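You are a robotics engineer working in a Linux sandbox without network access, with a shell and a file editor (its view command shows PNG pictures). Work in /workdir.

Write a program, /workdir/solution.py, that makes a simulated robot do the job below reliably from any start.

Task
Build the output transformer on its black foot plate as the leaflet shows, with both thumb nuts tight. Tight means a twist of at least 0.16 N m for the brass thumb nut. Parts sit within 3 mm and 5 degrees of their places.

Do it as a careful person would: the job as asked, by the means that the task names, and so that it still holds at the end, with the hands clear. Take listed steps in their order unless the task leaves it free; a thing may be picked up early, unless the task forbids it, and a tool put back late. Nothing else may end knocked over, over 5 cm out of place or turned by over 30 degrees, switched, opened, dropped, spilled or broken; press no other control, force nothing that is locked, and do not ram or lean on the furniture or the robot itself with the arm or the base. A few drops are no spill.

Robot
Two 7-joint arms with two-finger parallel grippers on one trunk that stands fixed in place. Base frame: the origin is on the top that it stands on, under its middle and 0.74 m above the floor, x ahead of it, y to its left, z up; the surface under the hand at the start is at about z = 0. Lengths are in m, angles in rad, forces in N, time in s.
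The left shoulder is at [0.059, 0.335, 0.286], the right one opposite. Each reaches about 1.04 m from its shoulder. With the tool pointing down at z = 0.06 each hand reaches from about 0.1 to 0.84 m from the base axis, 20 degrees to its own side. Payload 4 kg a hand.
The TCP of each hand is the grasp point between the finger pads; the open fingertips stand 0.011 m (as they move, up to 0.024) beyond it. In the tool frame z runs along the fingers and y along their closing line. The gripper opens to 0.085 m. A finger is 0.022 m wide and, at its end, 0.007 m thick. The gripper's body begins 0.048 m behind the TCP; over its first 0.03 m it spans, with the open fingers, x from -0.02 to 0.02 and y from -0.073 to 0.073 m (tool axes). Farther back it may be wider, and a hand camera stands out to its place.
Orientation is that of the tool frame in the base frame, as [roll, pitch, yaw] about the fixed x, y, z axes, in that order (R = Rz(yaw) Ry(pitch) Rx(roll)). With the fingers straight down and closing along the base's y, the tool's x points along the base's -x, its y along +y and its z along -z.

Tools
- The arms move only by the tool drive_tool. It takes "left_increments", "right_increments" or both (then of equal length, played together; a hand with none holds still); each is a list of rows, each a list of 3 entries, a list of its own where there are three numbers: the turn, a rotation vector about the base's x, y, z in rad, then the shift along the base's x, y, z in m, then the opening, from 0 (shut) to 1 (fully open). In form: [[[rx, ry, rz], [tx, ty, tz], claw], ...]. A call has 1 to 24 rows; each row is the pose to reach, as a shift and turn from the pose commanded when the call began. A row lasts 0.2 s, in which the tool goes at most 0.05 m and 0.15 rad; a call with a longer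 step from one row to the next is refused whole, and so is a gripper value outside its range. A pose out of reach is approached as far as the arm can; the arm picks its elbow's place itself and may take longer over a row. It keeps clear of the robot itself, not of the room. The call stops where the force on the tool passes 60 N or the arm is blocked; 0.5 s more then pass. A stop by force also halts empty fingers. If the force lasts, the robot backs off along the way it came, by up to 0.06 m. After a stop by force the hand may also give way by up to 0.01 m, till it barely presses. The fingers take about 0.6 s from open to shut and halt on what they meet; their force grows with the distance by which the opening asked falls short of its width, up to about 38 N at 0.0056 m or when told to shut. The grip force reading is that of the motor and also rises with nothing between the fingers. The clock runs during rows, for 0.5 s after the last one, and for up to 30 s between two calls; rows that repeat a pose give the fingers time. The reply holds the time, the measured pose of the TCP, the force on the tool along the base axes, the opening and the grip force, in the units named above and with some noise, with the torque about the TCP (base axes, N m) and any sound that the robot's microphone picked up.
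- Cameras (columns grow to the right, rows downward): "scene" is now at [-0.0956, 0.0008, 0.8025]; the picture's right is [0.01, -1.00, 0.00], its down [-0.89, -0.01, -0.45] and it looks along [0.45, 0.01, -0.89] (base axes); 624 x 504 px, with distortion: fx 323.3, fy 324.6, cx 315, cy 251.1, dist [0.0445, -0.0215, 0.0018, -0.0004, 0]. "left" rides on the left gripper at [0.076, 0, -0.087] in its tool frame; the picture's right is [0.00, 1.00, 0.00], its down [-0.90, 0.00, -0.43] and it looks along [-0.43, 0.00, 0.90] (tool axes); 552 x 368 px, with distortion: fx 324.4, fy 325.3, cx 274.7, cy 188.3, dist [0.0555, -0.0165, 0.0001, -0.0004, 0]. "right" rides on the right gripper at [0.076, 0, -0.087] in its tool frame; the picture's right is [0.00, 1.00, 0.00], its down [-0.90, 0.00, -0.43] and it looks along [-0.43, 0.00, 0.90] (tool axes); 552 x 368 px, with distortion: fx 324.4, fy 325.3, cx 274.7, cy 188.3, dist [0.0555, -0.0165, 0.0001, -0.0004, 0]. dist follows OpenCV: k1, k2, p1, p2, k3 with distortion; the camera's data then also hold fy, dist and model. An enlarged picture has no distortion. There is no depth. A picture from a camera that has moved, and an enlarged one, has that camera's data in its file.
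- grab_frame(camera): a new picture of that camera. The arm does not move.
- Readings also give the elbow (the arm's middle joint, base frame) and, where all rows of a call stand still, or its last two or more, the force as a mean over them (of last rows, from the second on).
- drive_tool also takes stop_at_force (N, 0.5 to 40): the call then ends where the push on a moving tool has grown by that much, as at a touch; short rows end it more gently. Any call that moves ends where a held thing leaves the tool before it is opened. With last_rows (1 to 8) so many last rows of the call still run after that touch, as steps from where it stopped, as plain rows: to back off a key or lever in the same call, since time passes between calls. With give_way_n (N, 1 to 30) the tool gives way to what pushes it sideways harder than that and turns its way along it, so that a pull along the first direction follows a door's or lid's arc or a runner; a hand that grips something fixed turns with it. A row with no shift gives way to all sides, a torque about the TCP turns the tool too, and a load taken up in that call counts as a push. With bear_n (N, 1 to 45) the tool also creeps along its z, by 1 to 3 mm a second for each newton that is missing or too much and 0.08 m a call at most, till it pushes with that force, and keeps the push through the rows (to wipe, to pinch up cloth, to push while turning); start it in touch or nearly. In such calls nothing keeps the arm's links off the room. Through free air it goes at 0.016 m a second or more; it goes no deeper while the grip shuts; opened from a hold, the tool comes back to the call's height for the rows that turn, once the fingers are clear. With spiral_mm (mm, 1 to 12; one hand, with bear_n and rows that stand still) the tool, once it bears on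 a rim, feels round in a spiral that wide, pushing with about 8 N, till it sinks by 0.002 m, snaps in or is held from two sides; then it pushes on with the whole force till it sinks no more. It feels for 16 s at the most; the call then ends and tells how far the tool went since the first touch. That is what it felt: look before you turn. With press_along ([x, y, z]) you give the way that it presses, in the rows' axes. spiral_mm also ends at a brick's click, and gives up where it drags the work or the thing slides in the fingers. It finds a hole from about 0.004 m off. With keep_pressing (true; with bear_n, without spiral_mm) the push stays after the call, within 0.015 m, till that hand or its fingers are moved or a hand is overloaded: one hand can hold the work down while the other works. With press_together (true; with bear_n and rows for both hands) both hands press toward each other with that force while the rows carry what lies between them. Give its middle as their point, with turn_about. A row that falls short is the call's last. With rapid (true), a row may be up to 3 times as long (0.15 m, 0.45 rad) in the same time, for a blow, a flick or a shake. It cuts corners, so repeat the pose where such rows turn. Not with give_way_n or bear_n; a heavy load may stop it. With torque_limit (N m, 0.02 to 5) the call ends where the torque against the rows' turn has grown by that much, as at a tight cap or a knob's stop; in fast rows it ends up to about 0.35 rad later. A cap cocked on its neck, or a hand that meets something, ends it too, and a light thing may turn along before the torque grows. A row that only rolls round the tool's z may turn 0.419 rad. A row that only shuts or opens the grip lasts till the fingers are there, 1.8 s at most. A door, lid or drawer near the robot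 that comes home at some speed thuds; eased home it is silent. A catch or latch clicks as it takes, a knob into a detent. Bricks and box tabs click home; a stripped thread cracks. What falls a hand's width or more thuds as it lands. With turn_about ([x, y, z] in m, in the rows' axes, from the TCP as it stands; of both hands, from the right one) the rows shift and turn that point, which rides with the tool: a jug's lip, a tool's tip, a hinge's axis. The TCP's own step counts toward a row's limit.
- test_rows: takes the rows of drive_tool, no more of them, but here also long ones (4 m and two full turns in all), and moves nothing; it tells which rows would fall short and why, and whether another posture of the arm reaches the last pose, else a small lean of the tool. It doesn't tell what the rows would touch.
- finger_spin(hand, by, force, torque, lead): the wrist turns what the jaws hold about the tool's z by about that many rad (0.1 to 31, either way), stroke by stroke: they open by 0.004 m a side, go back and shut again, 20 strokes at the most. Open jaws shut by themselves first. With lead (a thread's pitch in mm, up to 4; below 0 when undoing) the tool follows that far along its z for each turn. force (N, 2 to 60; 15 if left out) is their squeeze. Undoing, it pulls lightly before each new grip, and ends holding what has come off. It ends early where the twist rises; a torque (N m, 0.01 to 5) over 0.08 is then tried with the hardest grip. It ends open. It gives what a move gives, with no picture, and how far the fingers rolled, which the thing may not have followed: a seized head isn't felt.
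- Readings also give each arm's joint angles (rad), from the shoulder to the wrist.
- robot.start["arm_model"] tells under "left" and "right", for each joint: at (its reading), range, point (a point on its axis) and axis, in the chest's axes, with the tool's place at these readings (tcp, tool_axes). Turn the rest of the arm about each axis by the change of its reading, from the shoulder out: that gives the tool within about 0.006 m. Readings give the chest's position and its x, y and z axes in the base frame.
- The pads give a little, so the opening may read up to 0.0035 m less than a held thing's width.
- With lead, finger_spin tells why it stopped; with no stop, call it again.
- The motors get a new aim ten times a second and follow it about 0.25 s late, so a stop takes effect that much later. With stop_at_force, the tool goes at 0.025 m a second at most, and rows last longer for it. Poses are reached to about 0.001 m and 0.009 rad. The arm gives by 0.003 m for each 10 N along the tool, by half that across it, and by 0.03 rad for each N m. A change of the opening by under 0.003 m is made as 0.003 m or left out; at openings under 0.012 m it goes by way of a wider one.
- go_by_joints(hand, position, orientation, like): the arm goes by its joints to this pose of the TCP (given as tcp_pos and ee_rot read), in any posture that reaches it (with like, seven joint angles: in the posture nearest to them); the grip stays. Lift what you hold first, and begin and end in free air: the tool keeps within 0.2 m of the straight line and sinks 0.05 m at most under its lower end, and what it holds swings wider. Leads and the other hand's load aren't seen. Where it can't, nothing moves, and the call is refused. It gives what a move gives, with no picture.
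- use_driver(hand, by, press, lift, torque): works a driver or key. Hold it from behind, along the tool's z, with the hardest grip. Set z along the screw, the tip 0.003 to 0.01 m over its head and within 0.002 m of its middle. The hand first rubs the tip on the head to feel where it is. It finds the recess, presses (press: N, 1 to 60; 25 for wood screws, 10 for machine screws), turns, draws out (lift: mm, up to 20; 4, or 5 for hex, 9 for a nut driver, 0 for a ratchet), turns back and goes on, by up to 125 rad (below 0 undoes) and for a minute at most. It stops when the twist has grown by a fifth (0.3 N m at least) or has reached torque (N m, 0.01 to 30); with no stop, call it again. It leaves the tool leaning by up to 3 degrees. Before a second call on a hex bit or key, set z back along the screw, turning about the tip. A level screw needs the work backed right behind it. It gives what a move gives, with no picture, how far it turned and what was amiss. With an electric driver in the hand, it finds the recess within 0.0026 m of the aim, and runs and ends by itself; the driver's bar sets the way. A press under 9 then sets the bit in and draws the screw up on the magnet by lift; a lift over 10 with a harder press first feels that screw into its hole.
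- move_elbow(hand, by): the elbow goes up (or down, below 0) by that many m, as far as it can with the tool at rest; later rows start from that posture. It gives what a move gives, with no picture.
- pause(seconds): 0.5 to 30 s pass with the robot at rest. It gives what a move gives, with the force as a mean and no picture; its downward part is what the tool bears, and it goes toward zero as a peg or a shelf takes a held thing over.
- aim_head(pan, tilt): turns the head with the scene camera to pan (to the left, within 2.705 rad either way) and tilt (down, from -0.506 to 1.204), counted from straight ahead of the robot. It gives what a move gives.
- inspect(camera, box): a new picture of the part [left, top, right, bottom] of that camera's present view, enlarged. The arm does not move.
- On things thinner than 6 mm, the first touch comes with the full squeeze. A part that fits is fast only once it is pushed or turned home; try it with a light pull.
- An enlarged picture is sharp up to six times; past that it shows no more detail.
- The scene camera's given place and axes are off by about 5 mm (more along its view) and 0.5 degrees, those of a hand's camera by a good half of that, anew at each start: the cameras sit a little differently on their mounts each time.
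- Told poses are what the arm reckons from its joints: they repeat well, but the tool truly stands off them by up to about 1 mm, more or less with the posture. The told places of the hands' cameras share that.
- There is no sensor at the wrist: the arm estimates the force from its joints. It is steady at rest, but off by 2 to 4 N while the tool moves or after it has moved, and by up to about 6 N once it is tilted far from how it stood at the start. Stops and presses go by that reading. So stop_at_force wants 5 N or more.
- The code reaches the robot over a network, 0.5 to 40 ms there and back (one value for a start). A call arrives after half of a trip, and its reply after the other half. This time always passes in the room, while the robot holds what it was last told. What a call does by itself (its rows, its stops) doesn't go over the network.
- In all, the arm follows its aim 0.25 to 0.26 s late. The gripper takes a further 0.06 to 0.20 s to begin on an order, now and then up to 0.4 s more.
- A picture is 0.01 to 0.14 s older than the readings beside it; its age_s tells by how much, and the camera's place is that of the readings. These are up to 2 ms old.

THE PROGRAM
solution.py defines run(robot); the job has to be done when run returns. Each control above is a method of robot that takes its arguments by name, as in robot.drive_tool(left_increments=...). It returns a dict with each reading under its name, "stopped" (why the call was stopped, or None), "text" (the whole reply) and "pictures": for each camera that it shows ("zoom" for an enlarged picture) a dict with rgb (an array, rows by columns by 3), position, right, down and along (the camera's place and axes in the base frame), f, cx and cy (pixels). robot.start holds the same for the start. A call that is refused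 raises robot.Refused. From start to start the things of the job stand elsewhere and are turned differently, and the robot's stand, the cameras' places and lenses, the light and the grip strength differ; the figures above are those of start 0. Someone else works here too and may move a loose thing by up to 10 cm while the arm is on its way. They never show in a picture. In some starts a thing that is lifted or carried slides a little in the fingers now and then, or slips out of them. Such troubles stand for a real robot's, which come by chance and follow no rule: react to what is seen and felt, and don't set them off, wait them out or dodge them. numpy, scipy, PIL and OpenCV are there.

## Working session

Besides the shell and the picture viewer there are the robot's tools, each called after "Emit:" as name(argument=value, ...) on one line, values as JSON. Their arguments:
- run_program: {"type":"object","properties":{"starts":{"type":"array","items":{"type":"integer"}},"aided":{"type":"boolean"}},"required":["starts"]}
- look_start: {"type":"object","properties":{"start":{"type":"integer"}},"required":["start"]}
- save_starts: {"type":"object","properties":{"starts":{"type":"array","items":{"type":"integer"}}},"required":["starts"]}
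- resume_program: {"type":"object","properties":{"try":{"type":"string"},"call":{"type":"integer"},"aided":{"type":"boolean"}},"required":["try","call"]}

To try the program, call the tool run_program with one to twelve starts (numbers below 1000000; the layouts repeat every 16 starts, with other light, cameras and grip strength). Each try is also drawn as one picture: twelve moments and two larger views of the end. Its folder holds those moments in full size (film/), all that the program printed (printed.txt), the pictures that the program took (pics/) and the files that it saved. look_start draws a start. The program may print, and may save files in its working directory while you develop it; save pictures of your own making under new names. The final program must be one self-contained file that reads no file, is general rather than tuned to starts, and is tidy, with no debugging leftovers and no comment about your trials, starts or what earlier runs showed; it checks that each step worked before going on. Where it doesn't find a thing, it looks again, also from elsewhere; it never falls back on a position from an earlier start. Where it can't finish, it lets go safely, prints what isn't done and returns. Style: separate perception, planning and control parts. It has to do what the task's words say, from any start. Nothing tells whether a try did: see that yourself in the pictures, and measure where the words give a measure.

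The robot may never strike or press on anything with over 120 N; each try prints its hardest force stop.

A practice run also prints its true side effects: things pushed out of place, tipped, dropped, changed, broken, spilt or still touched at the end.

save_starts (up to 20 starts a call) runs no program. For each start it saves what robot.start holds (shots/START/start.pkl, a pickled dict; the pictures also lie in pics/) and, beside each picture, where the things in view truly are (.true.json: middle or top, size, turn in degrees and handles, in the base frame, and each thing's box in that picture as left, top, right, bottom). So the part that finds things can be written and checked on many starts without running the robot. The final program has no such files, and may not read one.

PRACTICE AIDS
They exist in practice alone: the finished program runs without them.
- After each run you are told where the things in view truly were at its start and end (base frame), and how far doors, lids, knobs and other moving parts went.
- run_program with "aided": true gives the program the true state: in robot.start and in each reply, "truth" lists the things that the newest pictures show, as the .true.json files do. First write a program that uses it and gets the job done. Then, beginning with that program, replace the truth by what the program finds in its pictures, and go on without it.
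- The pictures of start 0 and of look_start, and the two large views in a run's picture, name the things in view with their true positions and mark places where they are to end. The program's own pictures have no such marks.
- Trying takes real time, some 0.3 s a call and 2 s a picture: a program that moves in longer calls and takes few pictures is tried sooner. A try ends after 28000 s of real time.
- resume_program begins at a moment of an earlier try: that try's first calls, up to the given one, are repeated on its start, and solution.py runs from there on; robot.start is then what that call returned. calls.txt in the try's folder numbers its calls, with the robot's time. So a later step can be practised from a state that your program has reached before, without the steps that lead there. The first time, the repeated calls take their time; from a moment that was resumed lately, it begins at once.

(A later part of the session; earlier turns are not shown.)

```bash
cd /workdir && cat src/30_vision.py src/35_world.py
```

```text
# ======================================================================================
# Perception: fitting a model's edges to pictures
# ======================================================================================

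BINS = 8     # directions into which edges are sorted for a search
GLARE = 150  # how bright the weakest channel of a clipped pixel is when its colour is lost


def camera_pose(picture):
    axes = np.column_stack([picture["right"], picture["down"], picture["along"]])
    return pose(picture["position"], Rotation.from_matrix(axes).as_matrix())


def hidden_from(eye, points, blockers):
    """Which of the points lie behind one of the blockers, each a shape with its pose."""
    hidden = np.zeros(len(points), bool)
    rays = points - eye
    for shape, T in blockers:
        share = np.clip(rays @ (T[:3, 3] - eye) / (rays * rays).sum(axis=1), 0, 1)
        near = ~hidden & (np.linalg.norm(eye + share[:, None] * rays - T[:3, 3], axis=1) < shape.reach)
        if near.any():
            back = inverse(T)
            hidden[near] = shape.hides(apply(back, points[near]), apply(back, eye))
    return hidden


class View:
    """A picture without distortion, its camera, and the known things that can hide others in it."""

    def __init__(self, picture, correction=np.eye(4), blockers=()):
        rgb = np.asarray(picture["rgb"], np.float32)
        self.f, self.centre = picture["f"], np.array([picture["cx"], picture["cy"]])
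        self.size = np.array(rgb.shape[1::-1])
        if picture.get("dist") is not None:
            wanted = np.array([[self.f, 0, self.centre[0]], [0, self.f, self.centre[1]], [0, 0, 1]])
            given = wanted.copy()
            given[1, 1] = picture["fy"]
            maps = cv2.initUndistortRectifyMap(given, np.array(picture["dist"]), None, wanted,
                                               tuple(self.size.tolist()), cv2.CV_32FC1)
            rgb = cv2.remap(rgb, *maps, cv2.INTER_CUBIC, borderMode=cv2.BORDER_REPLICATE)
        self.rgb = rgb
        self.gain = 150 / max(np.percentile(rgb[::4, ::4].mean(axis=2), 75), 40)
        self.told = camera_pose(picture)
        self.camera = self.told @ correction
        self.blockers, self.slop = list(blockers), 0.2 * MM
        self.cache, self.unexplained = {}, np.ones(rgb.shape[:2], np.float32)

    @property
    def eye(self):
        return self.camera[:3, 3]

    def relative_to(self, T):
        """The same picture, with all places reckoned in the frame T."""
        view, back = copy.copy(self), inverse(T)
        view.camera, view.blockers = back @ self.camera, [(shape, back @ P) for shape, P in self.blockers]
        return view

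    def without(self, known):
        """The same picture, with known things taken as hiding others and left out of searches."""
        view = copy.copy(self)
        view.blockers, view.cache, view.unexplained = self.blockers + list(known), {}, self.unexplained.copy()
        for shape, T in view.blockers:
            for solid in (solid for solid in shape.solids if solid.outlined):
                rim = solid.rim(3 * MM)
                points = apply(T, np.vstack([rim[0] + 2 * MM * rim[1] + s * solid.half[2] * EZ for s in SIDES]))
                if self.depth(points).min() > 0.02:
                    cv2.fillConvexPoly(view.unexplained, cv2.convexHull(self.project(points).astype(np.int32)), 0)
        return view

    def project(self, points):
        c = (np.asarray(points) - self.eye) @ self.camera[:3, :3]
        return c[..., :2] / np.maximum(c[..., 2:], 0.01) * self.f + self.centre

    def depth(self, points):
        return np.maximum((np.asarray(points) - self.eye) @ self.camera[:3, 2], 0.01)

    def scale(self, point):
        """Pixels per metre at that point."""
        return self.f / float(self.depth(point))

    def on_plane(self, pixels, z):
        pixels = np.asarray(pixels, float)
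        rays = np.concatenate([(pixels - self.centre) / self.f, np.ones_like(pixels[..., :1])], axis=-1)
        rays = rays @ self.camera[:3, :3].T
        toward = math.copysign(1, z - self.eye[2])
        return self.eye + rays * abs(z - self.eye[2]) / np.maximum(toward * rays[..., 2:], 0.05)

    def frames(self, pixels, margin=2):
        return ((pixels >= margin) & (pixels <= self.size - 1 - margin)).all(axis=-1)

    def blocked(self, points):
        return hidden_from(self.eye, points, self.blockers)

    def smoothed(self, sigma):
        level = max(0, round(2 * math.log2(sigma / 0.8)))
        if level not in self.cache:
            self.cache[level] = cv2.GaussianBlur(self.rgb * np.float32(self.gain), (0, 0), 0.8 * 2 ** (level / 2))
        return self.cache[level]

    def colours(self, points):
        pixels = self.project(points)
        pixels = np.round(pixels[self.frames(pixels)]).astype(int)
        return self.rgb[pixels[:, 1], pixels[:, 0]]

    def shrunk(self, cell):
        """The picture in cells of about that many pixels."""
        key = ("shrunk", max(0, round(3 * math.log2(cell))))
        if key not in self.cache:
            size = np.maximum(np.round(self.size / 2 ** (key[1] / 3)).astype(int), 8)
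            self.cache[key] = cv2.resize(self.smoothed(0.8), tuple(size.tolist()), interpolation=cv2.INTER_AREA)
        return self.cache[key]

    def edge_maps(self, cell, faintest):
        """For cells of about that many pixels: how well an edge of each direction is borne out."""
        small = self.shrunk(cell)
        key = ("edges", small.shape, faintest)
        if key not in self.cache:
            gx, gy = (cv2.Sobel(small, cv2.CV_32F, *order) / 8 for order in ((1, 0), (0, 1)))
            c, s = (gx * gx - gy * gy).sum(axis=2), 2 * (gx * gy).sum(axis=2)
            energy = np.hypot(c, s) + 1e-6
            strength = energy / (energy + max(faintest, 12 * np.median(energy)))
            strength *= cv2.resize(self.unexplained, small.shape[1::-1], interpolation=cv2.INTER_AREA)
            maps = []
            for k in range(BINS):
                agree = (1 + (c * math.cos(2 * math.pi * k / BINS) + s * math.sin(2 * math.pi * k / BINS)) / energy) / 2
                maps.append(cv2.GaussianBlur((strength * agree ** 6).astype(np.float32), (0, 0), 0.9))
            self.cache[key] = np.array(maps) - 0.5 * np.mean(maps, axis=0)
        return self.cache[key]

    def colour_map(self, cell, colour):
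        """For cells of about that many pixels: how like the colour each is. Glare tells nothing."""
        small = self.shrunk(cell)
        key = ("colour", small.shape, colour)
        if key not in self.cache:
            likeness = np.where(glaring(small / self.gain), 0.7, 1 / (1 + stray(small, colour) ** 6))
            self.cache[key] = likeness.astype(np.float32)
        return self.cache[key]


def glaring(rgb):
    return (rgb.max(axis=-1) > 245) & (rgb.min(axis=-1) > GLARE)


def stray(rgb, colour):
    """How far pixels are from a colour, in units of what the light can make of it."""
    red, green, blue = np.moveaxis(np.log(np.maximum(rgb, 1)), -1, 0)
    return np.hypot(red - green - colour[0], green - blue - colour[1]) / colour[2]


def outline(view, shape, T, use_blockers=True):
    """The edge points of a shape that a view shows: in the base frame, as pixels, and their normals."""
    points, tangents = shape.edges_seen_from(apply(inverse(T), view.eye))
    points, tangents = apply(T, points), tangents @ T[:3, :3].T
    pixels = view.project(points)
    along = view.project(points + 0.1 * MM * tangents) - pixels
    keep = np.linalg.norm(along, axis=1) > 0.25 * 0.1 * MM * view.f / view.depth(points)
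    if use_blockers:
        keep &= view.frames(pixels, 3)
        keep[keep] = ~view.blocked(points[keep])
    along = unit(along[keep])
    return points[keep], pixels[keep], np.column_stack([-along[:, 1], along[:, 0]])


def nearest_edges(view, pixels, normals, reach, grain):
    """How far along each normal (pixels) the likeliest edge of the picture lies; nan where there is none."""
    spacing = max(0.5, reach / 10, grain)
    image = view.smoothed(max(0.8, spacing))
    count = math.ceil(reach / spacing)
    steps = np.arange(-count - 2, count + 3) * spacing
    along = np.column_stack([normals[:, 1], -normals[:, 0]]) * max(1.5, 2 * spacing)
    lines = []
    for side in (-1, 0, 1):
        at = (pixels[:, None] + side * along[:, None] + steps[:, None] * normals[:, None]).astype(np.float32)
        lines.append(cv2.remap(image, at[..., 0], at[..., 1], cv2.INTER_CUBIC, borderMode=cv2.BORDER_REPLICATE))
    profile = sum(lines) / 3
    slope = np.linalg.norm(profile[:, 2:] - profile[:, :-2], axis=2)
    across = np.linalg.norm(lines[2] - lines[0], axis=2)[:, 2:-2] * spacing / max(1.5, 2 * spacing)
    before, here, after = slope[:, :-2], slope[:, 1:-1], slope[:, 2:]
    floor = 3.0 * max(1.0, math.sqrt(spacing / 0.5))
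    peaks = (here >= before) & (here > after) & (here > floor) & (here > 2 * across)
    merit = peaks * here / (here + 4 * floor) * np.exp(-(steps[2:-2] / reach) ** 2)
    rows, best = np.arange(len(pixels)), merit.argmax(axis=1)
    a, b, c = before[rows, best], here[rows, best], after[rows, best]
    offsets = steps[2:-2][best] + 0.5 * spacing * (a - c) / np.minimum(a - 2 * b + c, -1e-6)
    return np.where(merit[rows, best] > 0, offsets, np.nan)


def claimed_by_another(pixels, normals, offsets, gap):
    """Which of the edges found lie nearer to another edge of the model than to their own."""
    found = pixels + np.nan_to_num(offsets)[:, None] * normals
    along = np.column_stack([normals[:, 1], -normals[:, 0]])
    off = np.abs(found @ normals.T - (pixels * normals).sum(axis=1))
    beside = np.abs(found @ along.T - (pixels * along).sum(axis=1)) < gap
    rival = beside & (np.abs(normals @ normals.T) > 0.95) & (off < 0.7 * np.abs(offsets)[:, None] - 0.3)
    return rival.any(axis=1)


class Fit:
    """A pose that was found, the share of the model's edges (its ends above all) that bear it out, and how sure it is."""

    def __init__(self, T, quality, information):
        self.T, self.quality, self.information, self.merit = T, quality, information, None


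def spread(shift, lift, tip, spin):
    """Standard deviations of a pose: level shift, height, tilt and heading."""
    return np.array([shift, shift, lift, tip, tip, spin])


def refine(shape, T, views, sigma, reach=2.5 * MM, finest=0.4 * MM):
    """Draw the shape's edges on to those of the pictures, near the pose T. Each camera may be a little off."""
    expected, slips = T, np.zeros((len(views), 3))
    rounds = max(2, math.ceil(math.log(reach / finest) / math.log(1.45)))
    weights = np.diag(np.r_[sigma, np.repeat([view.slop for view in views], 3)] ** -2.0)
    step = np.zeros(len(weights))
    for now in [*np.geomspace(reach, finest, rounds), finest, finest]:
        step *= 0.15 / max(0.15, norm(step[3:6]))
        T, slips = nudged(T, step[:6]), slips + step[6:].reshape(-1, 3)
        terms = [edge_terms(view, shape, shifted(T, slip), now) for view, slip in zip(views, slips)]
        J, errors, limits, noise = [np.concatenate(column) for column in zip(*terms)]
        owners = np.repeat(np.eye(len(views)), [len(term[0]) for term in terms], axis=0)
        J = np.hstack([J, (owners[:, :, None] * J[:, None, :3]).reshape(len(J), slips.size)])
        errors = np.nan_to_num(errors, nan=1.0)
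        pull, step = weights @ np.r_[difference(expected, T), -slips.ravel()], np.zeros(len(weights))
        for _ in range(4):
            trust = np.maximum(1 - ((errors - J @ step) / limits) ** 2, 0) ** 2
            weighted = J.T * trust / noise ** 2
            information = weighted @ J
            step = np.linalg.solve(information + weights, weighted @ errors + pull)
    borne_out = np.abs(errors) < 0.6 * limits
    quality, ends = borne_out.sum() / max(len(J), 1), np.abs(J[:, :3] @ T[:3, 0]) > 0.6
    if ends.sum() > 15:
        quality = min(quality, borne_out[ends].mean() + 0.35)
    return Fit(T, float(quality), information[:6, :6])


def edge_terms(view, shape, T, reach):
    """For each edge point in view: its motion with the pose, its error, the error's limit and its noise (m)."""
    points, pixels, normals = outline(view, shape, T)
    if not len(points):
        return np.zeros((0, 6)), np.zeros(0), np.zeros(0), np.zeros(0)
    scale = view.f / view.depth(points)
    typical = float(np.median(scale))
    limit = max(reach * typical, 1.5 * shape.grain * typical, 1.3)
    offsets = nearest_edges(view, pixels, normals, limit, shape.grain * typical)
    offsets[claimed_by_another(pixels, normals, offsets, 0.55 * shape.step * typical)] = np.nan
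    slant = (normals * (pixels - view.centre)).sum(axis=1) / view.f
    motion = np.column_stack([normals, -slant]) @ view.camera[:3, :3].T
    J = np.hstack([motion, np.cross(points - T[:3, 3], motion)])
    noise = math.hypot(0.2 / typical, 0.04 * MM) * math.sqrt(max(len(points), 20) / 10)
    return J, offsets / scale, limit / scale, np.full(len(points), noise)


def search(view, shape, guesses, reach, cell, keep=4, colour=None, apart=0.0):
    """Slide each guessed pose over the picture, level and up to `reach` far; the best few that lie apart, with scores.

    Given a colour, the shape must be filled with it, and its edges must be borne out both along and across.
    """
    scale = view.scale(guesses[0][:3, 3])
    maps = view.edge_maps(cell * scale, min(150.0, 20 * (cell / MM) ** 2))
    if colour:
        maps = np.concatenate([maps, view.colour_map(cell * scale, colour)[None]])
    shrink = maps.shape[:0:-1] / view.size
    radius = math.ceil(reach * scale * shrink[0])
    maps = np.pad(maps, ((0, 0), (2 * radius, 2 * radius), (2 * radius, 2 * radius)))
    windows = np.lib.stride_tricks.sliding_window_view(maps, (2 * radius + 1,) * 2, axis=(1, 2))

    def mean_under(pixels, layers, most):
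        thin = slice(None, None, 1 + len(pixels) // most)
        cells = np.round((pixels[thin] + 0.5) * shrink - 0.5).astype(int) + radius
        near = ((cells >= 0) & (cells < windows.shape[2:0:-1])).all(axis=1)
        return windows[layers[thin][near], cells[near, 1], cells[near, 0]].sum(axis=0) / math.sqrt(max(1, near.sum() * len(near)))

    found = []
    for T in guesses:
        _, pixels, normals = outline(view, shape, T, use_blockers=False)
        angles = np.arctan2(normals[:, 1], normals[:, 0])
        layers = np.round(angles / math.pi * BINS).astype(int) % BINS
        if colour:
            lengthwise = np.cos(2 * angles - np.angle(np.exp(2j * angles).sum())) > 0
            along, across = (np.maximum(mean_under(pixels[which], layers[which], 70), 0) for which in (lengthwise, ~lengthwise))
            filled = mean_under(view.project(apply(T, shape.inside)), np.full(len(shape.inside), BINS), 23)
            scores = np.sqrt(along * across) * np.minimum(filled / 0.65, 1)
        else:
            scores = mean_under(pixels, layers, 150)
        row, column = np.unravel_index(scores.argmax(), scores.shape)
        pixel = view.project(T[:3, 3]) + (np.array([column, row]) - radius) / shrink
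        if scores[row, column] > 0:
            found.append((float(scores[row, column]), pose(view.on_plane(pixel, T[2, 3]), T[:3, :3])))
    best = []
    for score, T in sorted(found, key=lambda item: -item[0]):
        if len(best) < keep and all(norm(difference(T, other) * np.repeat([1, shape.reach], 3)) > apart for _, other in best):
            best.append((score, T))
    return best


def candidates(shape, guesses, views, sigma, reach, cell=1.0 * MM, keep=4, finest=0.4 * MM, colour=None):
    """The fits that a search from these guesses in the first view leads to."""
    leads = search(views[0], shape, guesses, reach, cell, keep, colour, 2.5 * cell) if guesses else []
    return [refine(shape, T, views, sigma, 2.5 * cell, finest) for _, T in leads]


def locate(*arguments, **options):
    """The best of the candidates, or None."""
    return max(candidates(*arguments, **options), key=lambda fit: fit.quality, default=None)


def calibrate(sightings):
    """A hand camera's true place on its mount, from fits of the foot plate seen from several sides."""
    slop = np.diag(spread(0.25 * MM, 0.25 * MM, 0.001, 0.001) ** 2)
    whiten = [np.linalg.cholesky(np.linalg.inv(np.linalg.inv(fit.information + np.eye(6)) + slop)).T
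              for _, fit in sightings]
    level = on_table(sightings[0][1].T)

    def misfit(x):
        correction, foot = pose(x[:3], rot(x[3:6])), nudged(level, x[6:])
        errors = [w @ difference(view.told @ correction @ inverse(view.camera) @ fit.T, foot)
                  for w, (view, fit) in zip(whiten, sightings)]
        return np.concatenate(errors + [x[:6] / spread(4 * MM, 7 * MM, 0.008, 0.008),
                                        x[6:] / spread(1, 0.7 * MM, 0.001, 1)])

    x = least_squares(misfit, np.zeros(12), x_scale=MM, loss="soft_l1", f_scale=2).x
    return pose(x[:3], rot(x[3:6])), nudged(level, x[6:])


# ======================================================================================
# Perception: where the parts are
# ======================================================================================

LOOSE = spread(0.01, 0.006, 0.15, 0.2)
KNOWN = spread(2 * MM, 1.5 * MM, 0.003, 0.01)
HELD = np.array([2.5 * MM, 1.2 * MM, 2.5 * MM, 0.015, 0.1, 0.015])
CERTAIN, SURE, LIKELY, POSSIBLE = 0.97, 0.88, 0.72, 0.55  # grades of merit


class Thing:
    """Something with a place, and the room to be left round it."""

    def __init__(self, shape, T, margin=0.0):
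        self.shape, self.T, self.margin = shape, T, margin


class Part(Thing):
    def __init__(self, kind, T, doubtful=False):
        super().__init__(kind.shape, T, 1.5 * MM)
        self.kind, self.doubtful, self.failed_grips = kind, doubtful, []


class World:
    """What has been seen of the bench. The foot plate comes first among the things that are built."""

    def __init__(self, shoulders):
        self.table, self.mast = Thing(TABLE, pose()), Thing(MAST, pose(), 0.015)
        self.bases = [Thing(ARM_BASE, pose(shoulder * [1, 1, 0]), 0.015) for shoulder in shoulders]
        self.board = self.foot = self.clutter = None
        self.surfaces, self.furniture = [self.table], [self.mast]
        self.leaflets, self.stands, self.loose, self.built = [], [], [], []
        self.lost_at = []  # where parts have gone missing since the last search

    def furnish(self, board, leaflets):
        self.board, self.clutter = Thing(BOARD, board), Thing(BEYOND_MAT, board)
        self.surfaces = [self.table, self.board]
        self.stands = [Thing(shape, board @ T) for _, shape, T in STANDS]
        self.leaflets = [Thing(LEAFLET, T, 4 * MM) for T in leaflets]
        self.furniture = [self.mast, self.clutter, Thing(WALL, board, 0.02), *self.leaflets]

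    def things(self, besides=None):
        everything = self.surfaces + self.furniture + self.bases + self.stands + self.built + self.loose
        return [thing for thing in everything if thing is not besides]

    def blockers(self, besides=None):
        """The shapes that can hide something from a camera."""
        movable = [(thing.shape, thing.T) for thing in self.built + self.loose + self.leaflets if thing is not besides]
        return movable + [(BOARD_BULK, self.board.T), (MAST_FOOT, self.mast.T)] + [(ARM_FOOT, base.T) for base in self.bases]

    def missing(self):
        """How many parts of each kind are neither built in nor known to lie anywhere."""
        known = collections.Counter(part.kind for part in self.built[1:] + self.loose)
        return collections.Counter(step.kind for step in STEPS) - known

    def beyond_board(self, points):
        """How far points lie beyond the board's rim; negative on the board."""
        return BOARD.solids[0].side_distance(apply(inverse(self.board.T), points))

    def outward(self, point):
        """The way off the board across the rim that is nearest to a point."""
        local = apply(inverse(self.board.T), point)
        axis = int((np.abs(local[:2]) - BOARD.high[:2]).argmax())
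        return self.board.T[:3, axis] * math.copysign(1, local[axis])

    def ground(self, point):
        """The height of the board or the table under a point."""
        return BOARD_TOP * MM if self.beyond_board(point) < 0 else 0.0

    def sunk(self, points):
        """How deep the deepest of the points lies in the table or the board; negative if all are above them."""
        return float(((self.beyond_board(points) < -1 * MM) * BOARD_TOP * MM - points[:, 2]).max())

    def gap(self, kind, points):
        """How far the points of a part are from the nearest thing of another kind that could bear them."""
        bearers = self.surfaces + self.stands + self.built + [part for part in self.loose if part.kind is not kind]
        return min(thing.shape.distance(apply(inverse(thing.T), points)).min() for thing in bearers)

    def floor(self, point):
        """The height of the uppermost fixed surface under a point."""
        tops = [thing.T[2, 3] + solid.centre[2] + solid.half[2] * thing.T[2, 2] for thing in self.stands + self.built
                for solid in thing.shape.solids if solid.side_distance(apply(inverse(thing.T), point)) < 0]
        return max(tops, default=self.ground(point))

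    def rest(self, kind, R, point):
        """The pose of a part that lies over a point. On a stand, the clamp's lips hang down beside it."""
        floor = self.floor(point)
        if kind is CLAMP and R[2, 2] > 0.9 and floor > self.ground(point):
            return pose([*point[:2], floor + CLAMP.shape.high[2]], R)
        return lying(kind, R, point, floor)


@functools.cache
def attitudes(kind, thoroughness):
    """Orientations to look for: 0 upright, 1 every way in which the part can lie level, 2 any way at all."""
    rests = [rest for rest, _ in kind.rests[:None if thoroughness else 1]]
    step = np.clip(4.5 * MM / kind.shape.reach, 0.06, 0.3) * (1.5 if thoroughness == 2 else 1)
    if thoroughness == 2:
        ups = unit(grid(*[[-1, -0.4, 0, 0.4, 1]] * 3))
        rests = [swing(up + 1e-6 * EX, EZ) for up in ups if norm(up) > 0.5 and (up[2] > 0 or len(kind.rests) > 1)]
    found = []
    for rest in rests:
        alike = np.array([rest @ S[:3, :3] for S in kind.symmetries])
        if all((alike[:, 2] @ other[2]).max() < 0.95 for other, _ in found):
            period = 2 * math.pi / (np.abs(alike[:, 2] - rest[2]).max(axis=1) < 0.01).sum()
            found.append((rest, np.arange(0, period, step) if period > 1 else [0.0]))
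    return [rot(EZ * spin) @ rest for rest, spins in found for spin in spins]


def lying(kind, R, point, floor):
    return pose([*point[:2], floor + kind.height(R)], R)


def level_poses(kind, point, world):
    return [world.rest(kind, R, point) for R in attitudes(kind, 1)]


def slanting_poses(kind, point, world):
    """Ways in which a part with its middle over that point can lie with one side up on the board's rim."""
    beyond, outward = world.beyond_board(point), world.outward(point)
    poses = []
    for R in attitudes(kind, 1):
        reach = float((kind.shape.skin @ R.T @ outward).max())
        if -0.012 < beyond < reach + 0.012:
            for run in (1.8 * reach, 1.1 * reach):
                slope = math.asin(min(BOARD_TOP * MM / run, 0.8))
                poses.append(lying(kind, rot(np.cross(EZ, outward) * slope) @ R, point, 0))
    return poses


def share_shown(shape, T, view):
    """The share of a shape's edges that are within the picture and not behind anything known."""
    return len(outline(view, shape, T)[0]) / max(1, len(outline(view, shape, T, use_blockers=False)[0]))


def share_marked(shape, T, points, view):
    """The share of some points of a shape at which the picture shows an edge though the shape has none."""
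    pixels, scale = view.project(points), view.scale(T[:3, 3])
    edges, k = outline(view, shape, T, use_blockers=False)[1], max(1, round(0.6 * MM * scale))
    plain = np.linalg.norm(pixels[:, None] - edges, axis=2).min(axis=1, initial=np.inf) > max(2 * MM * scale, 3)
    x, y = np.round(pixels[plain & view.frames(pixels, k + 1)]).astype(int).T
    image = view.smoothed(max(0.8, 0.3 * MM * scale))
    slope = np.hypot((image[y, x + k] - image[y, x - k]).mean(axis=1), (image[y + k, x] - image[y - k, x]).mean(axis=1))
    return (slope > 20).sum() / max(len(slope), 30)


def merit(kind, fit, view):
    """About 1 for a right fit; less where few edges bear it out, little of the part shows or its faces look wrong."""
    points = apply(fit.T, kind.shape.inside)
    shown = points[~view.blocked(points)]
    colours = view.colours(shown)
    colours = colours[~glaring(colours)]
    off_colour = np.median(stray(colours, kind.colour)) - 1 if len(colours) > 0.1 * len(points) else 0.0
    marked = 0.0 if kind.turned else share_marked(kind.shape, fit.T, shown[:200], view) - 0.12
    support = fit.quality / kind.clarity * min(1.0, share_shown(kind.shape, fit.T, view) / 0.6)
    return support - 0.5 * max(0.0, off_colour) - max(0.0, marked)


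def settled(kind, fit, views, world):
    """The fit again with the part resting on the bench, and level if the pictures allow that."""
    view, up, R = views[0], fit.T[2, :3], kind.squared(fit.T[:3, :3])
    sunk = world.sunk(apply(fit.T, kind.shape.skin))
    options = [(fit.T[:3, :3], fit.T[2, 3] + sunk, 0.15)] if sunk > 1 * MM or len(views) == 1 else []
    if angle_between(R[2], up) < 0.05 + 1.5 * MM / kind.shape.reach + 0.3 * (len(views) == 1):
        options = [(R, world.rest(kind, R, fit.T[:3, 3])[2, 3], 0.003), (R, fit.T[2, 3], 0.003)][:1 + (sunk < 0)] + options
    for R, height, tip in options:
        if abs(height - fit.T[2, 3]) < 0.03 * view.depth(fit.T[:3, 3]):
            start = pose(view.on_plane(view.project(fit.T[:3, 3]), height), R)
            again = refine(kind.shape, start, views, spread(5 * MM, 0.6 * MM, tip, 0.1), 1.5 * MM)
            if again.quality > fit.quality - (0.12 if sunk > 2 * MM else 0.05):
                again.T[2, 3] = height if tip < 0.01 else again.T[2, 3]
                return again
    return fit


def follow(kind, T, views, world, reach=0.015, thoroughness=2):
    """Find a part near a pose; the newest picture comes first. None if it isn't there."""
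    point, cell = T[:3, 3], np.clip(kind.shape.reach / 25, 0.7 * MM, 1.5 * MM)
    stages = [lambda: [nudged(T, np.r_[0, 0, 0, EZ * a]) for a in (0, -0.1, 0.1)],
              lambda: level_poses(kind, point, world),
              lambda: slanting_poses(kind, point, world),
              lambda: [pose(point, R) for R in attitudes(kind, 2)]]

    def worth(fit):
        skin = apply(fit.T, kind.shape.skin)
        amiss = max(world.sunk(skin), world.gap(kind, skin) - 0.01) / views[0].depth(point)
        return merit(kind, fit, views[0]) - 8 * max(0.0, amiss - 0.02)

    best, to_beat = None, POSSIBLE
    for stage in stages[:4 if kind.turned else (1, 3, 4)[thoroughness]]:
        fit = max(candidates(kind.shape, stage(), views, LOOSE, reach, cell, 7, colour=kind.colour), key=worth, default=None)
        if fit is not None and worth(fit) > to_beat:
            best, to_beat = fit, worth(fit) + 0.03
        if to_beat > CERTAIN and not kind.turned:
            break
    if best is not None:
        best = settled(kind, best, views, world)
        best.T, best.merit = kind.nearest(best.T, T), worth(best)
    return best


def find_in_hand(kind, expected, views):
    """Find a held part in pictures reckoned in the tool's frame. It may have slid or swung between the pads."""
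    expected = pose(expected[:3, 3], kind.squared(expected[:3, :3], EY))
    best = refine(kind.shape, expected, views, HELD, 2.0 * MM)
    shifts = np.vstack([grid((-2.5, 0, 2.5), [0], (-2.5, 0, 2.5)), grid([0], (-1.2, 1.2), [0])]) * MM
    others = [refine(kind.shape, shifted(expected, shift), views, HELD, 1.2 * MM) for shift in shifts]
    if max(fit.quality for fit in [best, *others]) < 0.78:
        pivot = pose(EZ * (fingertip(kind.size[1]) - 4 * MM))
        guesses = [shifted(pivot @ turn(EY * a) @ inverse(pivot) @ expected, EZ * z * MM)
                   for a in np.radians(np.arange(-48, 49, 4)) for z in (-3, 0, 3, 6, 10)]
        others += candidates(kind.shape, guesses, views, HELD, 0.012, keep=6)
    return max([best, *others], key=lambda fit: fit.quality + 0.06 * (fit is best) - 10 * norm(difference(fit.T, expected)[:3]))


def find_near_seat(kind, seat, views):
    """Find a part that may have stuck on the way to its seat, or lies askew; None if it isn't there."""
    tips = [np.zeros(3)] + [a * seat[:3, axis] for axis in (0, 1) for a in (-0.4, -0.2, 0.2, 0.4)]
    guesses = [nudged(seat, np.r_[EZ * z * MM, tip + EZ * spin]) for z in range(0, 41, 4) for tip in tips
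               for spin in ((0,) if kind.turned else (-0.12, 0, 0.12))]
    fit = locate(kind.shape, guesses, views, LOOSE, 0.02, keep=8, colour=kind.colour)
    return fit if fit is not None and merit(kind, fit, views[0]) > LIKELY else None


def find_known(shape, T, views):
    """Find something that is within a millimetre or two of a pose. Little of it may show, so steps are short."""
    shifts = np.vstack([np.zeros(3), *(side * np.diag([1.2, 1.2, 2.0]) * MM for side in SIDES)])
    fits = [refine(shape, shifted(T, shift), views, KNOWN, 1.0 * MM) for shift in shifts]
    fits.append(refine(shape, T, views, KNOWN, 2.5 * MM))
    return max(fits, key=lambda fit: fit.quality - 30 * norm(fit.T[:3, 3] - T[:3, 3]))
```

```bash
cd /workdir && cat src/37_survey.py src/40_kinematics.py && sed -n 1,200p src/45_planner.py
```

```text
# ======================================================================================
# Perception: searching the bench
# ======================================================================================

BENCH = spread(0.02, 0.02, 0.02, 0.05)


def find_board(view):
    places = grid(np.arange(0.2, 0.56, 0.07), np.arange(-0.35, 0.36, 0.07), np.arange(-0.3, 0.31, 0.05) - math.pi / 2)
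    fit = locate(BOARD, [pose([x, y, 0], rot(EZ * a)) for x, y, a in places], [view],
                 spread(0.02, 0.006, 0.01, 0.05), 0.04, 0.006, 10, 0.003)
    return on_table(fit.T) if fit is not None and fit.quality > 0.5 else None


def find_leaflets(view, board):
    """The leaflets that lean behind the board and beside it."""
    fits = []
    for x in np.arange(-0.75, 0.2, 0.15):
        guesses = [board @ pose([x, 0.16, LEAFLET_FOOT], rot(EZ * a) @ rot(EX * LEAFLET_LEAN))
                   for a in np.arange(-0.3, 0.31, 0.03)]
        fits.append(locate(LEAFLET, guesses, [view], np.array([0.02, 0.02, 0.002, 0.01, 0.01, 0.05]), 0.09, 0.006, 2, 0.003))
    found = []
    for fit in sorted(filter(None, fits), key=lambda fit: -fit.quality):
        if fit.quality > 0.6 and all(norm(fit.T[:3, 3] - T[:3, 3]) > 0.35 for T in found):
            found.append(fit.T)
    return found


def find_foot(view, expected, reach):
    guesses = [nudged(expected, np.r_[EZ * z, EZ * a]) for z in (-0.006, 0, 0.006) for a in (-0.025, 0, 0.025)]
    fit = locate(FOOT, guesses, [view], BENCH, reach, keep=3, finest=0.5 * MM)
    return fit if fit is not None and fit.quality > 0.5 else None


class Patch:
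    """A level rectangle of the bench, given by its frame and half its sides."""

    def __init__(self, T, half):
        self.T, self.half = T, np.array(half)
        self.middle = T[:3, 3]
        self.corners = apply(T, grid(SIDES, SIDES, [0]) * [*half, 0])

    def split(self, columns, rows):
        half = self.half / [columns, rows]
        middles = (2 * grid(range(columns), range(rows)) + 1) * half - self.half
        return [Patch(self.T @ pose([x, y, 0]), half) for x, y in middles]

    def distance(self, point):
        """How far beyond its nearest side a point lies; negative within."""
        return float((np.abs(apply(inverse(self.T), point)[:2]) - self.half).max())


def leads(kind, sights, world, thoroughness):
    """Poses at which a part may lie, each with the view that suggests it: on its stand, then the likeliest first."""
    cell, found = np.clip(kind.shape.reach / 16, 1.2 * MM, 2.5 * MM), []
    stands = [world.board.T @ T for owner, _, T in STANDS if owner is kind]
    for view, windows in sights:
        for window in windows:
            ground = np.mean([world.ground(corner) for corner in window.corners])
            guesses = [lying(kind, R, window.middle, ground) for R in attitudes(kind, thoroughness)]
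            scored = search(view, kind.shape, guesses, window.half.max() + 0.008, cell, 3, kind.colour, 0.4 * kind.shape.reach)
            for T in (T for T in stands if window.distance(T[:3, 3]) <= 0):
                on_stand = search(view, kind.shape, [world.rest(kind, T[:3, :3], T[:3, 3])], 0.008, cell, 1, kind.colour)
                scored += [(score + 1, P) for score, P in on_stand]
            found += [(score, T, view) for score, T in scored]
    for _, T, view in sorted(found, key=lambda lead: -lead[0]):
        height = world.rest(kind, T[:3, :3], T[:3, 3])[2, 3]
        yield pose(view.on_plane(view.project(T[:3, 3]), height), T[:3, :3]), view


def pick_out(sights, world, thoroughness, least, decoys):
    """Add missing parts of at least that merit to the world, from views given with the windows to search in them."""
    sights = [(view.without(world.blockers()), windows) for view, windows in sights]
    doubtful = []
    for kind in sorted(world.missing(), key=lambda kind: kind.colour is GREY):
        tried = [decoy for decoy in decoys if decoy.kind is kind]
        for T, view in leads(kind, sights, world, thoroughness if kind.turned else min(thoroughness, 1)):
            if not world.missing()[kind] or len(tried) > len(decoys) + (16, 10, 4)[thoroughness]:
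                break
            if taken(Part(kind, T), tried + world.loose, 0.5):
                continue
            tried.append(Part(kind, T))
            fit = follow(kind, T, [view], world, 0.012, thoroughness)
            if fit is not None and fit.merit > least:
                part = Part(kind, fit.T, fit.merit < CERTAIN)
                doubtful.append((fit.merit - 0.2 * taken(part, [world.clutter], 0.5), part))
                if doubtful[-1][0] > CERTAIN and not taken(part, world.built + world.loose):
                    world.loose.append(part)
    for worth, part in sorted(doubtful, key=lambda item: -item[0]):
        if worth > least and world.missing()[part.kind] and not taken(part, world.built + world.loose + world.bases):
            world.loose.append(part)


def find_on_stack(kind, views, world):
    """A part that lies on what is built, or leans against it; None if the views don't agree on one."""
    cell, fits = np.clip(kind.shape.reach / 16, 1.2 * MM, 2.5 * MM), []
    for view, height in itertools.product(views, np.arange(0.025, 0.13, 0.025)):
        guesses = [pose(apply(world.foot.T, EZ * height), R) for R in attitudes(kind, 2)]
        for _, T in search(view, kind.shape, guesses, 0.1, cell, 6, kind.colour, 0.3 * kind.shape.reach):
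            alone = refine(kind.shape, T, [view], spread(0.01, 0.015, 0.2, 0.2), 2.5 * cell)
            if merit(kind, alone, view) > POSSIBLE and not taken(Part(kind, alone.T), world.built + world.loose, 0.4):
                fits.append(refine(kind.shape, alone.T, views, LOOSE, 3 * MM))
    for fit in fits:
        fit.merit = np.median([merit(kind, fit, view) for view in views])
    free = [fit for fit in fits if fit.merit > LIKELY and not taken(Part(kind, fit.T), world.built + world.loose)]
    return max(free, key=lambda fit: fit.merit, default=None)


def taken(part, others, share=0.15):
    """Whether a part would have to lie inside one of the others by that share of its bulk, or in its very place."""
    return any((other.shape.distance(apply(inverse(other.T) @ part.T, part.shape.inside)) < 0).mean() > share
               or (other.shape is part.shape and norm(part.T[:3, 3] - other.T[:3, 3]) < max(part.kind.size[2] / 2, 4 * MM))
               for other in others)


def forget_moved(views, world):
    """Drop those loose parts from the world that the views ought to show and don't."""
    for part in list(world.loose):
        shown = [view.without(world.blockers(part)) for view in views if view.frames(view.project(part.T[:3, 3]), 20)]
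        view = max(shown, key=lambda view: share_shown(part.shape, part.T, view), default=None)
        if view is not None and share_shown(part.shape, part.T, view) > 0.8:
            if follow(part.kind, part.T, [view], world, 0.008, 0) is None:
                world.loose.remove(part)


# ======================================================================================
# Planning
# ======================================================================================

class Chain:
    """One arm's kinematics. Postures keep the elbow straight up, away from walls and leaflets."""

    def __init__(self, model, chest):
        self.home = np.array(model["at"])
        self.low, self.high = np.array(model["range"]).T
        self.points = apply(chest, model["point"])
        self.axes = unit(np.array(model["axis"]) @ chest[:3, :3].T)
        self.tool = chest @ pose(model["tcp"], Rotation.from_matrix(np.array(model["tool_axes"]).T).as_matrix())
        self.shoulder = self.points[1]
        self.upper_arm = norm(self.points[3] - self.points[1])
        self.forearm = norm(self.points[5] - self.points[3])
        self.hand = norm(self.tool[:3, 3] - self.points[5])

    def forward(self, q):
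        """The tool's pose, and a point and the axis of each joint."""
        turns = Rotation.from_rotvec(self.axes * (q - self.home)[:, None]).as_matrix()
        R, p = np.eye(3), np.zeros(3)
        points, axes = np.empty((7, 3)), np.empty((7, 3))
        for i in range(7):
            points[i], axes[i] = R @ self.points[i] + p, R @ self.axes[i]
            R = R @ turns[i]
            p = points[i] - R @ self.points[i]
        return pose(p, R) @ self.tool, points, axes

    def solve(self, tool, seed=None):
        """Joint angles for a pose of the tool, or None where it is out of reach."""
        q = self.first_guess(tool) if seed is None else np.array(seed)
        if q is None:
            return None
        free = [0, 1, 3, 4, 5, 6]
        for _ in range(25):
            reached, points, axes = self.forward(q)
            error = difference(tool, reached) * [1, 1, 1, 0.3, 0.3, 0.3]
            if norm(error) < 2e-4:
                if seed is None:
                    q = (q + math.pi) % (2 * math.pi) - math.pi
                return q if self.slack(q) > 0 else None
            J = np.hstack([np.cross(axes, reached[:3, 3] - points), 0.3 * axes])[free].T
            step = np.linalg.solve(J.T @ J + 1e-5 * np.eye(6), J.T @ error)
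            q[free] += step * min(1.0, 0.5 / np.abs(step).max())
        return None

    def first_guess(self, tool):
        wrist = tool[:3, 3] - self.hand * tool[:3, 2] - self.shoulder
        a, b, c = self.upper_arm, self.forearm, norm(wrist)
        if not 0.2 < c < a + b:
            return None
        bend = math.acos((c * c - a * a - b * b) / (2 * a * b))
        lean = angle_between(wrist, EZ) - math.acos((a * a + c * c - b * b) / (2 * a * c))
        q = np.array([math.atan2(wrist[1], wrist[0]) * self.axes[0, 2], lean, 0, bend, 0, math.pi - lean - bend, 0])
        reached, _, axes = self.forward(q)
        x = swing(tool[:3, 2], reached[:3, 2]) @ tool[:3, 0]
        q[6] = math.atan2(np.cross(reached[:3, 0], x) @ axes[6], reached[:3, 0] @ x)
        return q

    def rolled(self, q, roll):
        """The posture with the last joint that far from its middle, counted about the tool's z."""
        return np.r_[q[:6], roll * np.sign(self.axes[6] @ self.tool[:3, 2])]

    def slack(self, q):
        """How far the posture is from the nearest joint limit or from a stretched elbow."""
        margins = np.minimum(q - self.low, self.high - q) - [0.05, 0.05, 0.05, 0.03, 0.05, 0.05, 0.1]
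        return float(min(margins.min(), q[3] - 0.3))


TRAVEL_HEIGHT = 0.142  # of the lowest point of hand and load: over the studs and their nuts
SWEEP_HEIGHT = 0.1     # the least that is left of it where a route sags: over any loose part
READY = 0.06           # how far behind a grip the hand stops to look
FINGER_ROOM, PALM_ROOM, LINK_RADIUS = 1.0 * MM, 5 * MM, 0.055
RELEASE = 6 * MM       # how much wider than a part the jaws open to let go of it
STEEPEST = 1.1
MIDFIELD = (0.3, 0.0)  # where both arms reach best
WRIST_ROLL = 0.45      # the most that a straight move may roll the forearm; past that the arm swings its elbow out
DETOUR = [0, -0.2, 0, 0, 0, 0, 0], [0.25, 0.25, 0, 0.3, 0.3, 0.3, 0.5]  # mean and spread of a detour's joint angles


def tool_down(yaw, lean=0.0):
    return rot(EZ * yaw) @ np.diag([-1.0, 1.0, -1.0]) @ rot(EY * lean)


def backed_off(tool, distance):
    return shifted(tool, -distance * tool[:3, 2])


def lowest_point(tool, opening, load):
    shapes = [(fingers(opening), tool), (PALM, tool)] + ([(load.shape, tool @ load.T)] if load else [])
    return min((shape.skin @ T[2, :3]).min() + T[2, 3] for shape, T in shapes)


def aloft(tool, opening, load=None):
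    """The tool's pose raised, if need be, to the height at which it travels."""
    return shifted(tool, EZ * max(0.0, TRAVEL_HEIGHT - lowest_point(tool, opening, load)))


def bite(part, tool, width):
    """How far the pads reach in over the sides of a part, or over the line along which they touch a round one."""
    if part.kind.turned:
        body = part.shape.solids[0]
        x, _, z = apply(inverse(tool) @ part.T, body.centre + body.heights(MM)[:, None] * EZ).T
        return np.minimum(PAD_WIDTH / 2 - np.abs(x), fingertip(width) - z).max()
    x, y, z = apply(inverse(tool) @ part.T, part.shape.skin).T
    return fingertip(width) - z[(np.abs(x) < PAD_WIDTH / 2) & (np.abs(y) > width / 2 - 1.5 * MM)].min(initial=1.0)


def sweep_length(start, end):
    """About the longest way that a point of the arm goes between two postures."""
    return float(np.abs(end - start) @ [0.6, 0.6, 0.4, 0.5, 0.3, 0.3, 0.1])


class Grip:
    """A way to take a part: the arm, its tool's pose, the part's width there and how far the jaws open."""

    def __init__(self, arm, tool, width, opening, cost):
        self.arm, self.tool, self.width, self.opening, self.cost = arm, tool, width, opening, cost


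class Placing:
    """A way to put a held part down: its pose there, and how far above that the fingers must let go."""

    def __init__(self, T, drop, cost):
        self.T, self.drop, self.cost = T, drop, cost


class Drag:
    """A way to draw a part along under the shut fingers: the arm, its tool's pose on the part, the part's pose after."""

    def __init__(self, arm, tool, goal):
        self.arm, self.tool, self.goal = arm, tool, goal


@contextlib.contextmanager
def supposing(part, T):
    was, part.T = part.T, T
    try:
        yield
    finally:
        part.T = was


class Planner:
    """Chooses grips, places and routes that are within reach and clear of everything known."""

    def __init__(self, world, arms):
        self.world, self.arms, self.random = world, arms, np.random.default_rng(0)

    def hand_clear(self, tool, opening, besides=None, load=None, extra=0.0):
        shapes = [(fingers(opening), tool, FINGER_ROOM), (PALM, tool, PALM_ROOM)]
        if load:
            shapes.append((load.shape, tool @ load.T, FINGER_ROOM))
        return not any(collide(shape, T, thing.shape, thing.T,
                               room + thing.margin + (0 if thing in self.world.surfaces else extra))
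                       for thing in self.world.things(besides) for shape, T, room in shapes)

    def links_clear(self, arm, joints):
        _, points, _ = arm.chain.forward(joints)
        shares = np.linspace(0, 1, 9)[:, None]
        links = np.vstack([points[1] + shares[3:] * (points[3] - points[1]), points[3] + shares * (points[5] - points[3])])
        other = self.arms[1 - self.arms.index(arm)]
        if np.linalg.norm(links[:, None] - other.parked_points, axis=2).min() < LINK_RADIUS + 0.1:
            return False
        return not any(thing.shape.touches(apply(inverse(thing.T), links), LINK_RADIUS + thing.margin)
                       for thing in self.world.furniture)

    def posture(self, arm, *tools):
        """Joint angles for the first pose, if the arm can pass through all of them; else None."""
        first = joints = arm.chain.solve(tools[0])
        for tool in tools[1:]:
            joints = None if joints is None else arm.chain.solve(tool, joints)
        if joints is None or abs(joints[4] - first[4]) > WRIST_ROLL:
            return None
        return first if self.links_clear(arm, first) and self.links_clear(arm, joints) else None

    def effort(self, arm, start, joints):
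        """A cost for a long way and for a posture near the arm's limits."""
        return 0.08 * np.abs(joints - start).max() + 2 * max(0.0, 0.25 - arm.chain.slack(joints))

    def line_clear(self, start, end, opening, besides=None, load=None):
        count = math.ceil(norm(end[:3, 3] - start[:3, 3]) / 0.015)
        return all(self.hand_clear(shifted(start, (end[:3, 3] - start[:3, 3]) * (i + 1) / count), opening, besides, load)
                   for i in range(count))

    def choose_grip(self, part, seat, nearby=None):
        """A grip for building a part in, else for turning it nearer to upright, else for moving it; or None.

        An arm that is nearby already is preferred, and so is a grip unlike those that have failed.
        """
        choices = [(self.arms, part.failed_grips)] + [(self.arms, [])] * bool(part.failed_grips)
        for arms, shunned in [([nearby], part.failed_grips)] * bool(nearby) + choices:
            grip = (self.useful_grip(arms, part, seat, shunned)
                    or self.plan(arms, part, self.resting_places(part, as_it_is=True), STEEPEST, shunned))
            if grip:
                return grip
        return None

    def useful_grip(self, arms, part, seat, shunned=()):
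        return (self.plan(arms, part, [seat], part.kind.lean, shunned)
                or self.plan(arms, part, self.resting_places(part), STEEPEST, shunned))

    def way_station(self, arm, seat):
        """A way to lay the held part down, if possible such that it can be taken on from there; or None."""
        part, found = Part(arm.load.kind, arm.tool @ arm.load.T), []
        for as_it_is, most_drop in ((False, 9), (True, 30)):
            goals = self.resting_places(part, as_it_is)
            for placing in itertools.islice(self.placings(arm, arm.joints, part, arm.load.T, arm.load_width, goals,
                                                          STEEPEST + 0.2, most_drop), 12):
                if self.route(arm, aloft(placing.T @ inverse(arm.load.T), arm.opening, arm.load)):
                    if self.useful_grip(self.arms, Part(part.kind, placing.T), seat):
                        return placing
                    found.append(placing)
        return next(iter(found), None)

    def plan(self, arms, part, goals, lean, shunned):
        """The best grip from which the part can be put at one of the goals, or None."""
        best = None
        for cost, R, width in sorted(self.orientations(part, goals, lean), key=lambda item: item[0]):
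            if best and cost + 0.15 >= best.cost:
                break
            for arm in arms:
                if any(g.arm is arm and norm(rotvec(g.tool[:3, :3].T @ R)) < 0.2 for g in shunned):
                    continue
                for grip, joints in itertools.islice(self.grips(arm, part, R, width), 3):
                    grip.cost += cost
                    if best and grip.cost >= best.cost:
                        break
                    placing = next(self.placings(arm, joints, part, inverse(grip.tool) @ part.T, width, goals, lean, 6), None)
                    if placing:
                        grip.cost += placing.cost
                        best = grip if best is None or grip.cost < best.cost else best
                        break
        return best

    @staticmethod
    def orientations(part, goals, lean):
        """The tool's orientations with the pads flat on the part, each with a cost for leaning and the width."""
        kind, R = part.kind, part.T[:3, :3]
        downs = np.unique(np.reshape([-(goal @ S)[2, :3] for goal in goals for S in kind.symmetries], (-1, 3)).round(3), axis=0)
        if kind.turned:
            across = np.cross(EZ, R[:, 2]) if abs(R[2, 2]) < 0.995 else np.cross(EX, R[:, 2])
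            closings = [(rot(R[:, 2] * a) @ unit(across), kind.size[1]) for a in np.radians(np.arange(0, 360, 15))]
        else:
            closings = [(s * R @ axis, kind.size @ axis) for axis in kind.closings for s in SIDES]
        for y, width in closings:
            square = R[:, 2] if abs(R[:, 2] @ y) < 0.5 else R[:, 1]
            for angle in np.radians(np.arange(0, 360, 7.5)):
                z = rot(y * angle) @ square
                taking, giving = angle_between(z, -EZ), math.acos(min((downs @ (R.T @ z)).max(initial=-1), 1))
                if taking < STEEPEST and giving < lean:
                    yield 1.5 * taking ** 2 + 1.5 * giving ** 2 + 2 * giving, np.column_stack([np.cross(y, z), y, z]), width

    def grips(self, arm, part, R, width):
        """Grips in that orientation that are clear and within reach, the deepest and most central first."""
        for_spinning = part.kind is NUT and R[:, 2] @ part.T[:3, 2] < -0.99
        depths, offsets = (SPIN_DEPTHS, [0]) if for_spinning else (part.kind.depths, np.array([0, -4, 4, -8, 8]) * MM)
        middle = pose(part.T[:3, 3] - R[:, 2] * (fingertip(width) - depths[0]), R)
        ready = backed_off(middle, READY)
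        joints = self.posture(arm, aloft(ready, FULL_OPENING), ready, middle)
        if joints is None or not self.hand_clear(ready, width, part):
            return
        hidden = hidden_from(apply(ready, arm.mount[:3, 3]), apply(part.T, part.shape.inside[:20]), self.world.blockers(part))
        options = [(2 * hidden.mean() + 0.2 * k + abs(x) * 50 + c, depth, x, min(width + gap, FULL_OPENING), extra)
                   for k, depth in enumerate(depths) for x in offsets
                   for gap, extra, c in ((12 * MM, 5 * MM, 0), (10 * MM, 0, 0.4), (5 * MM, 0, 1.0))]
        for cost, depth, x, opening, extra in sorted(options):
```

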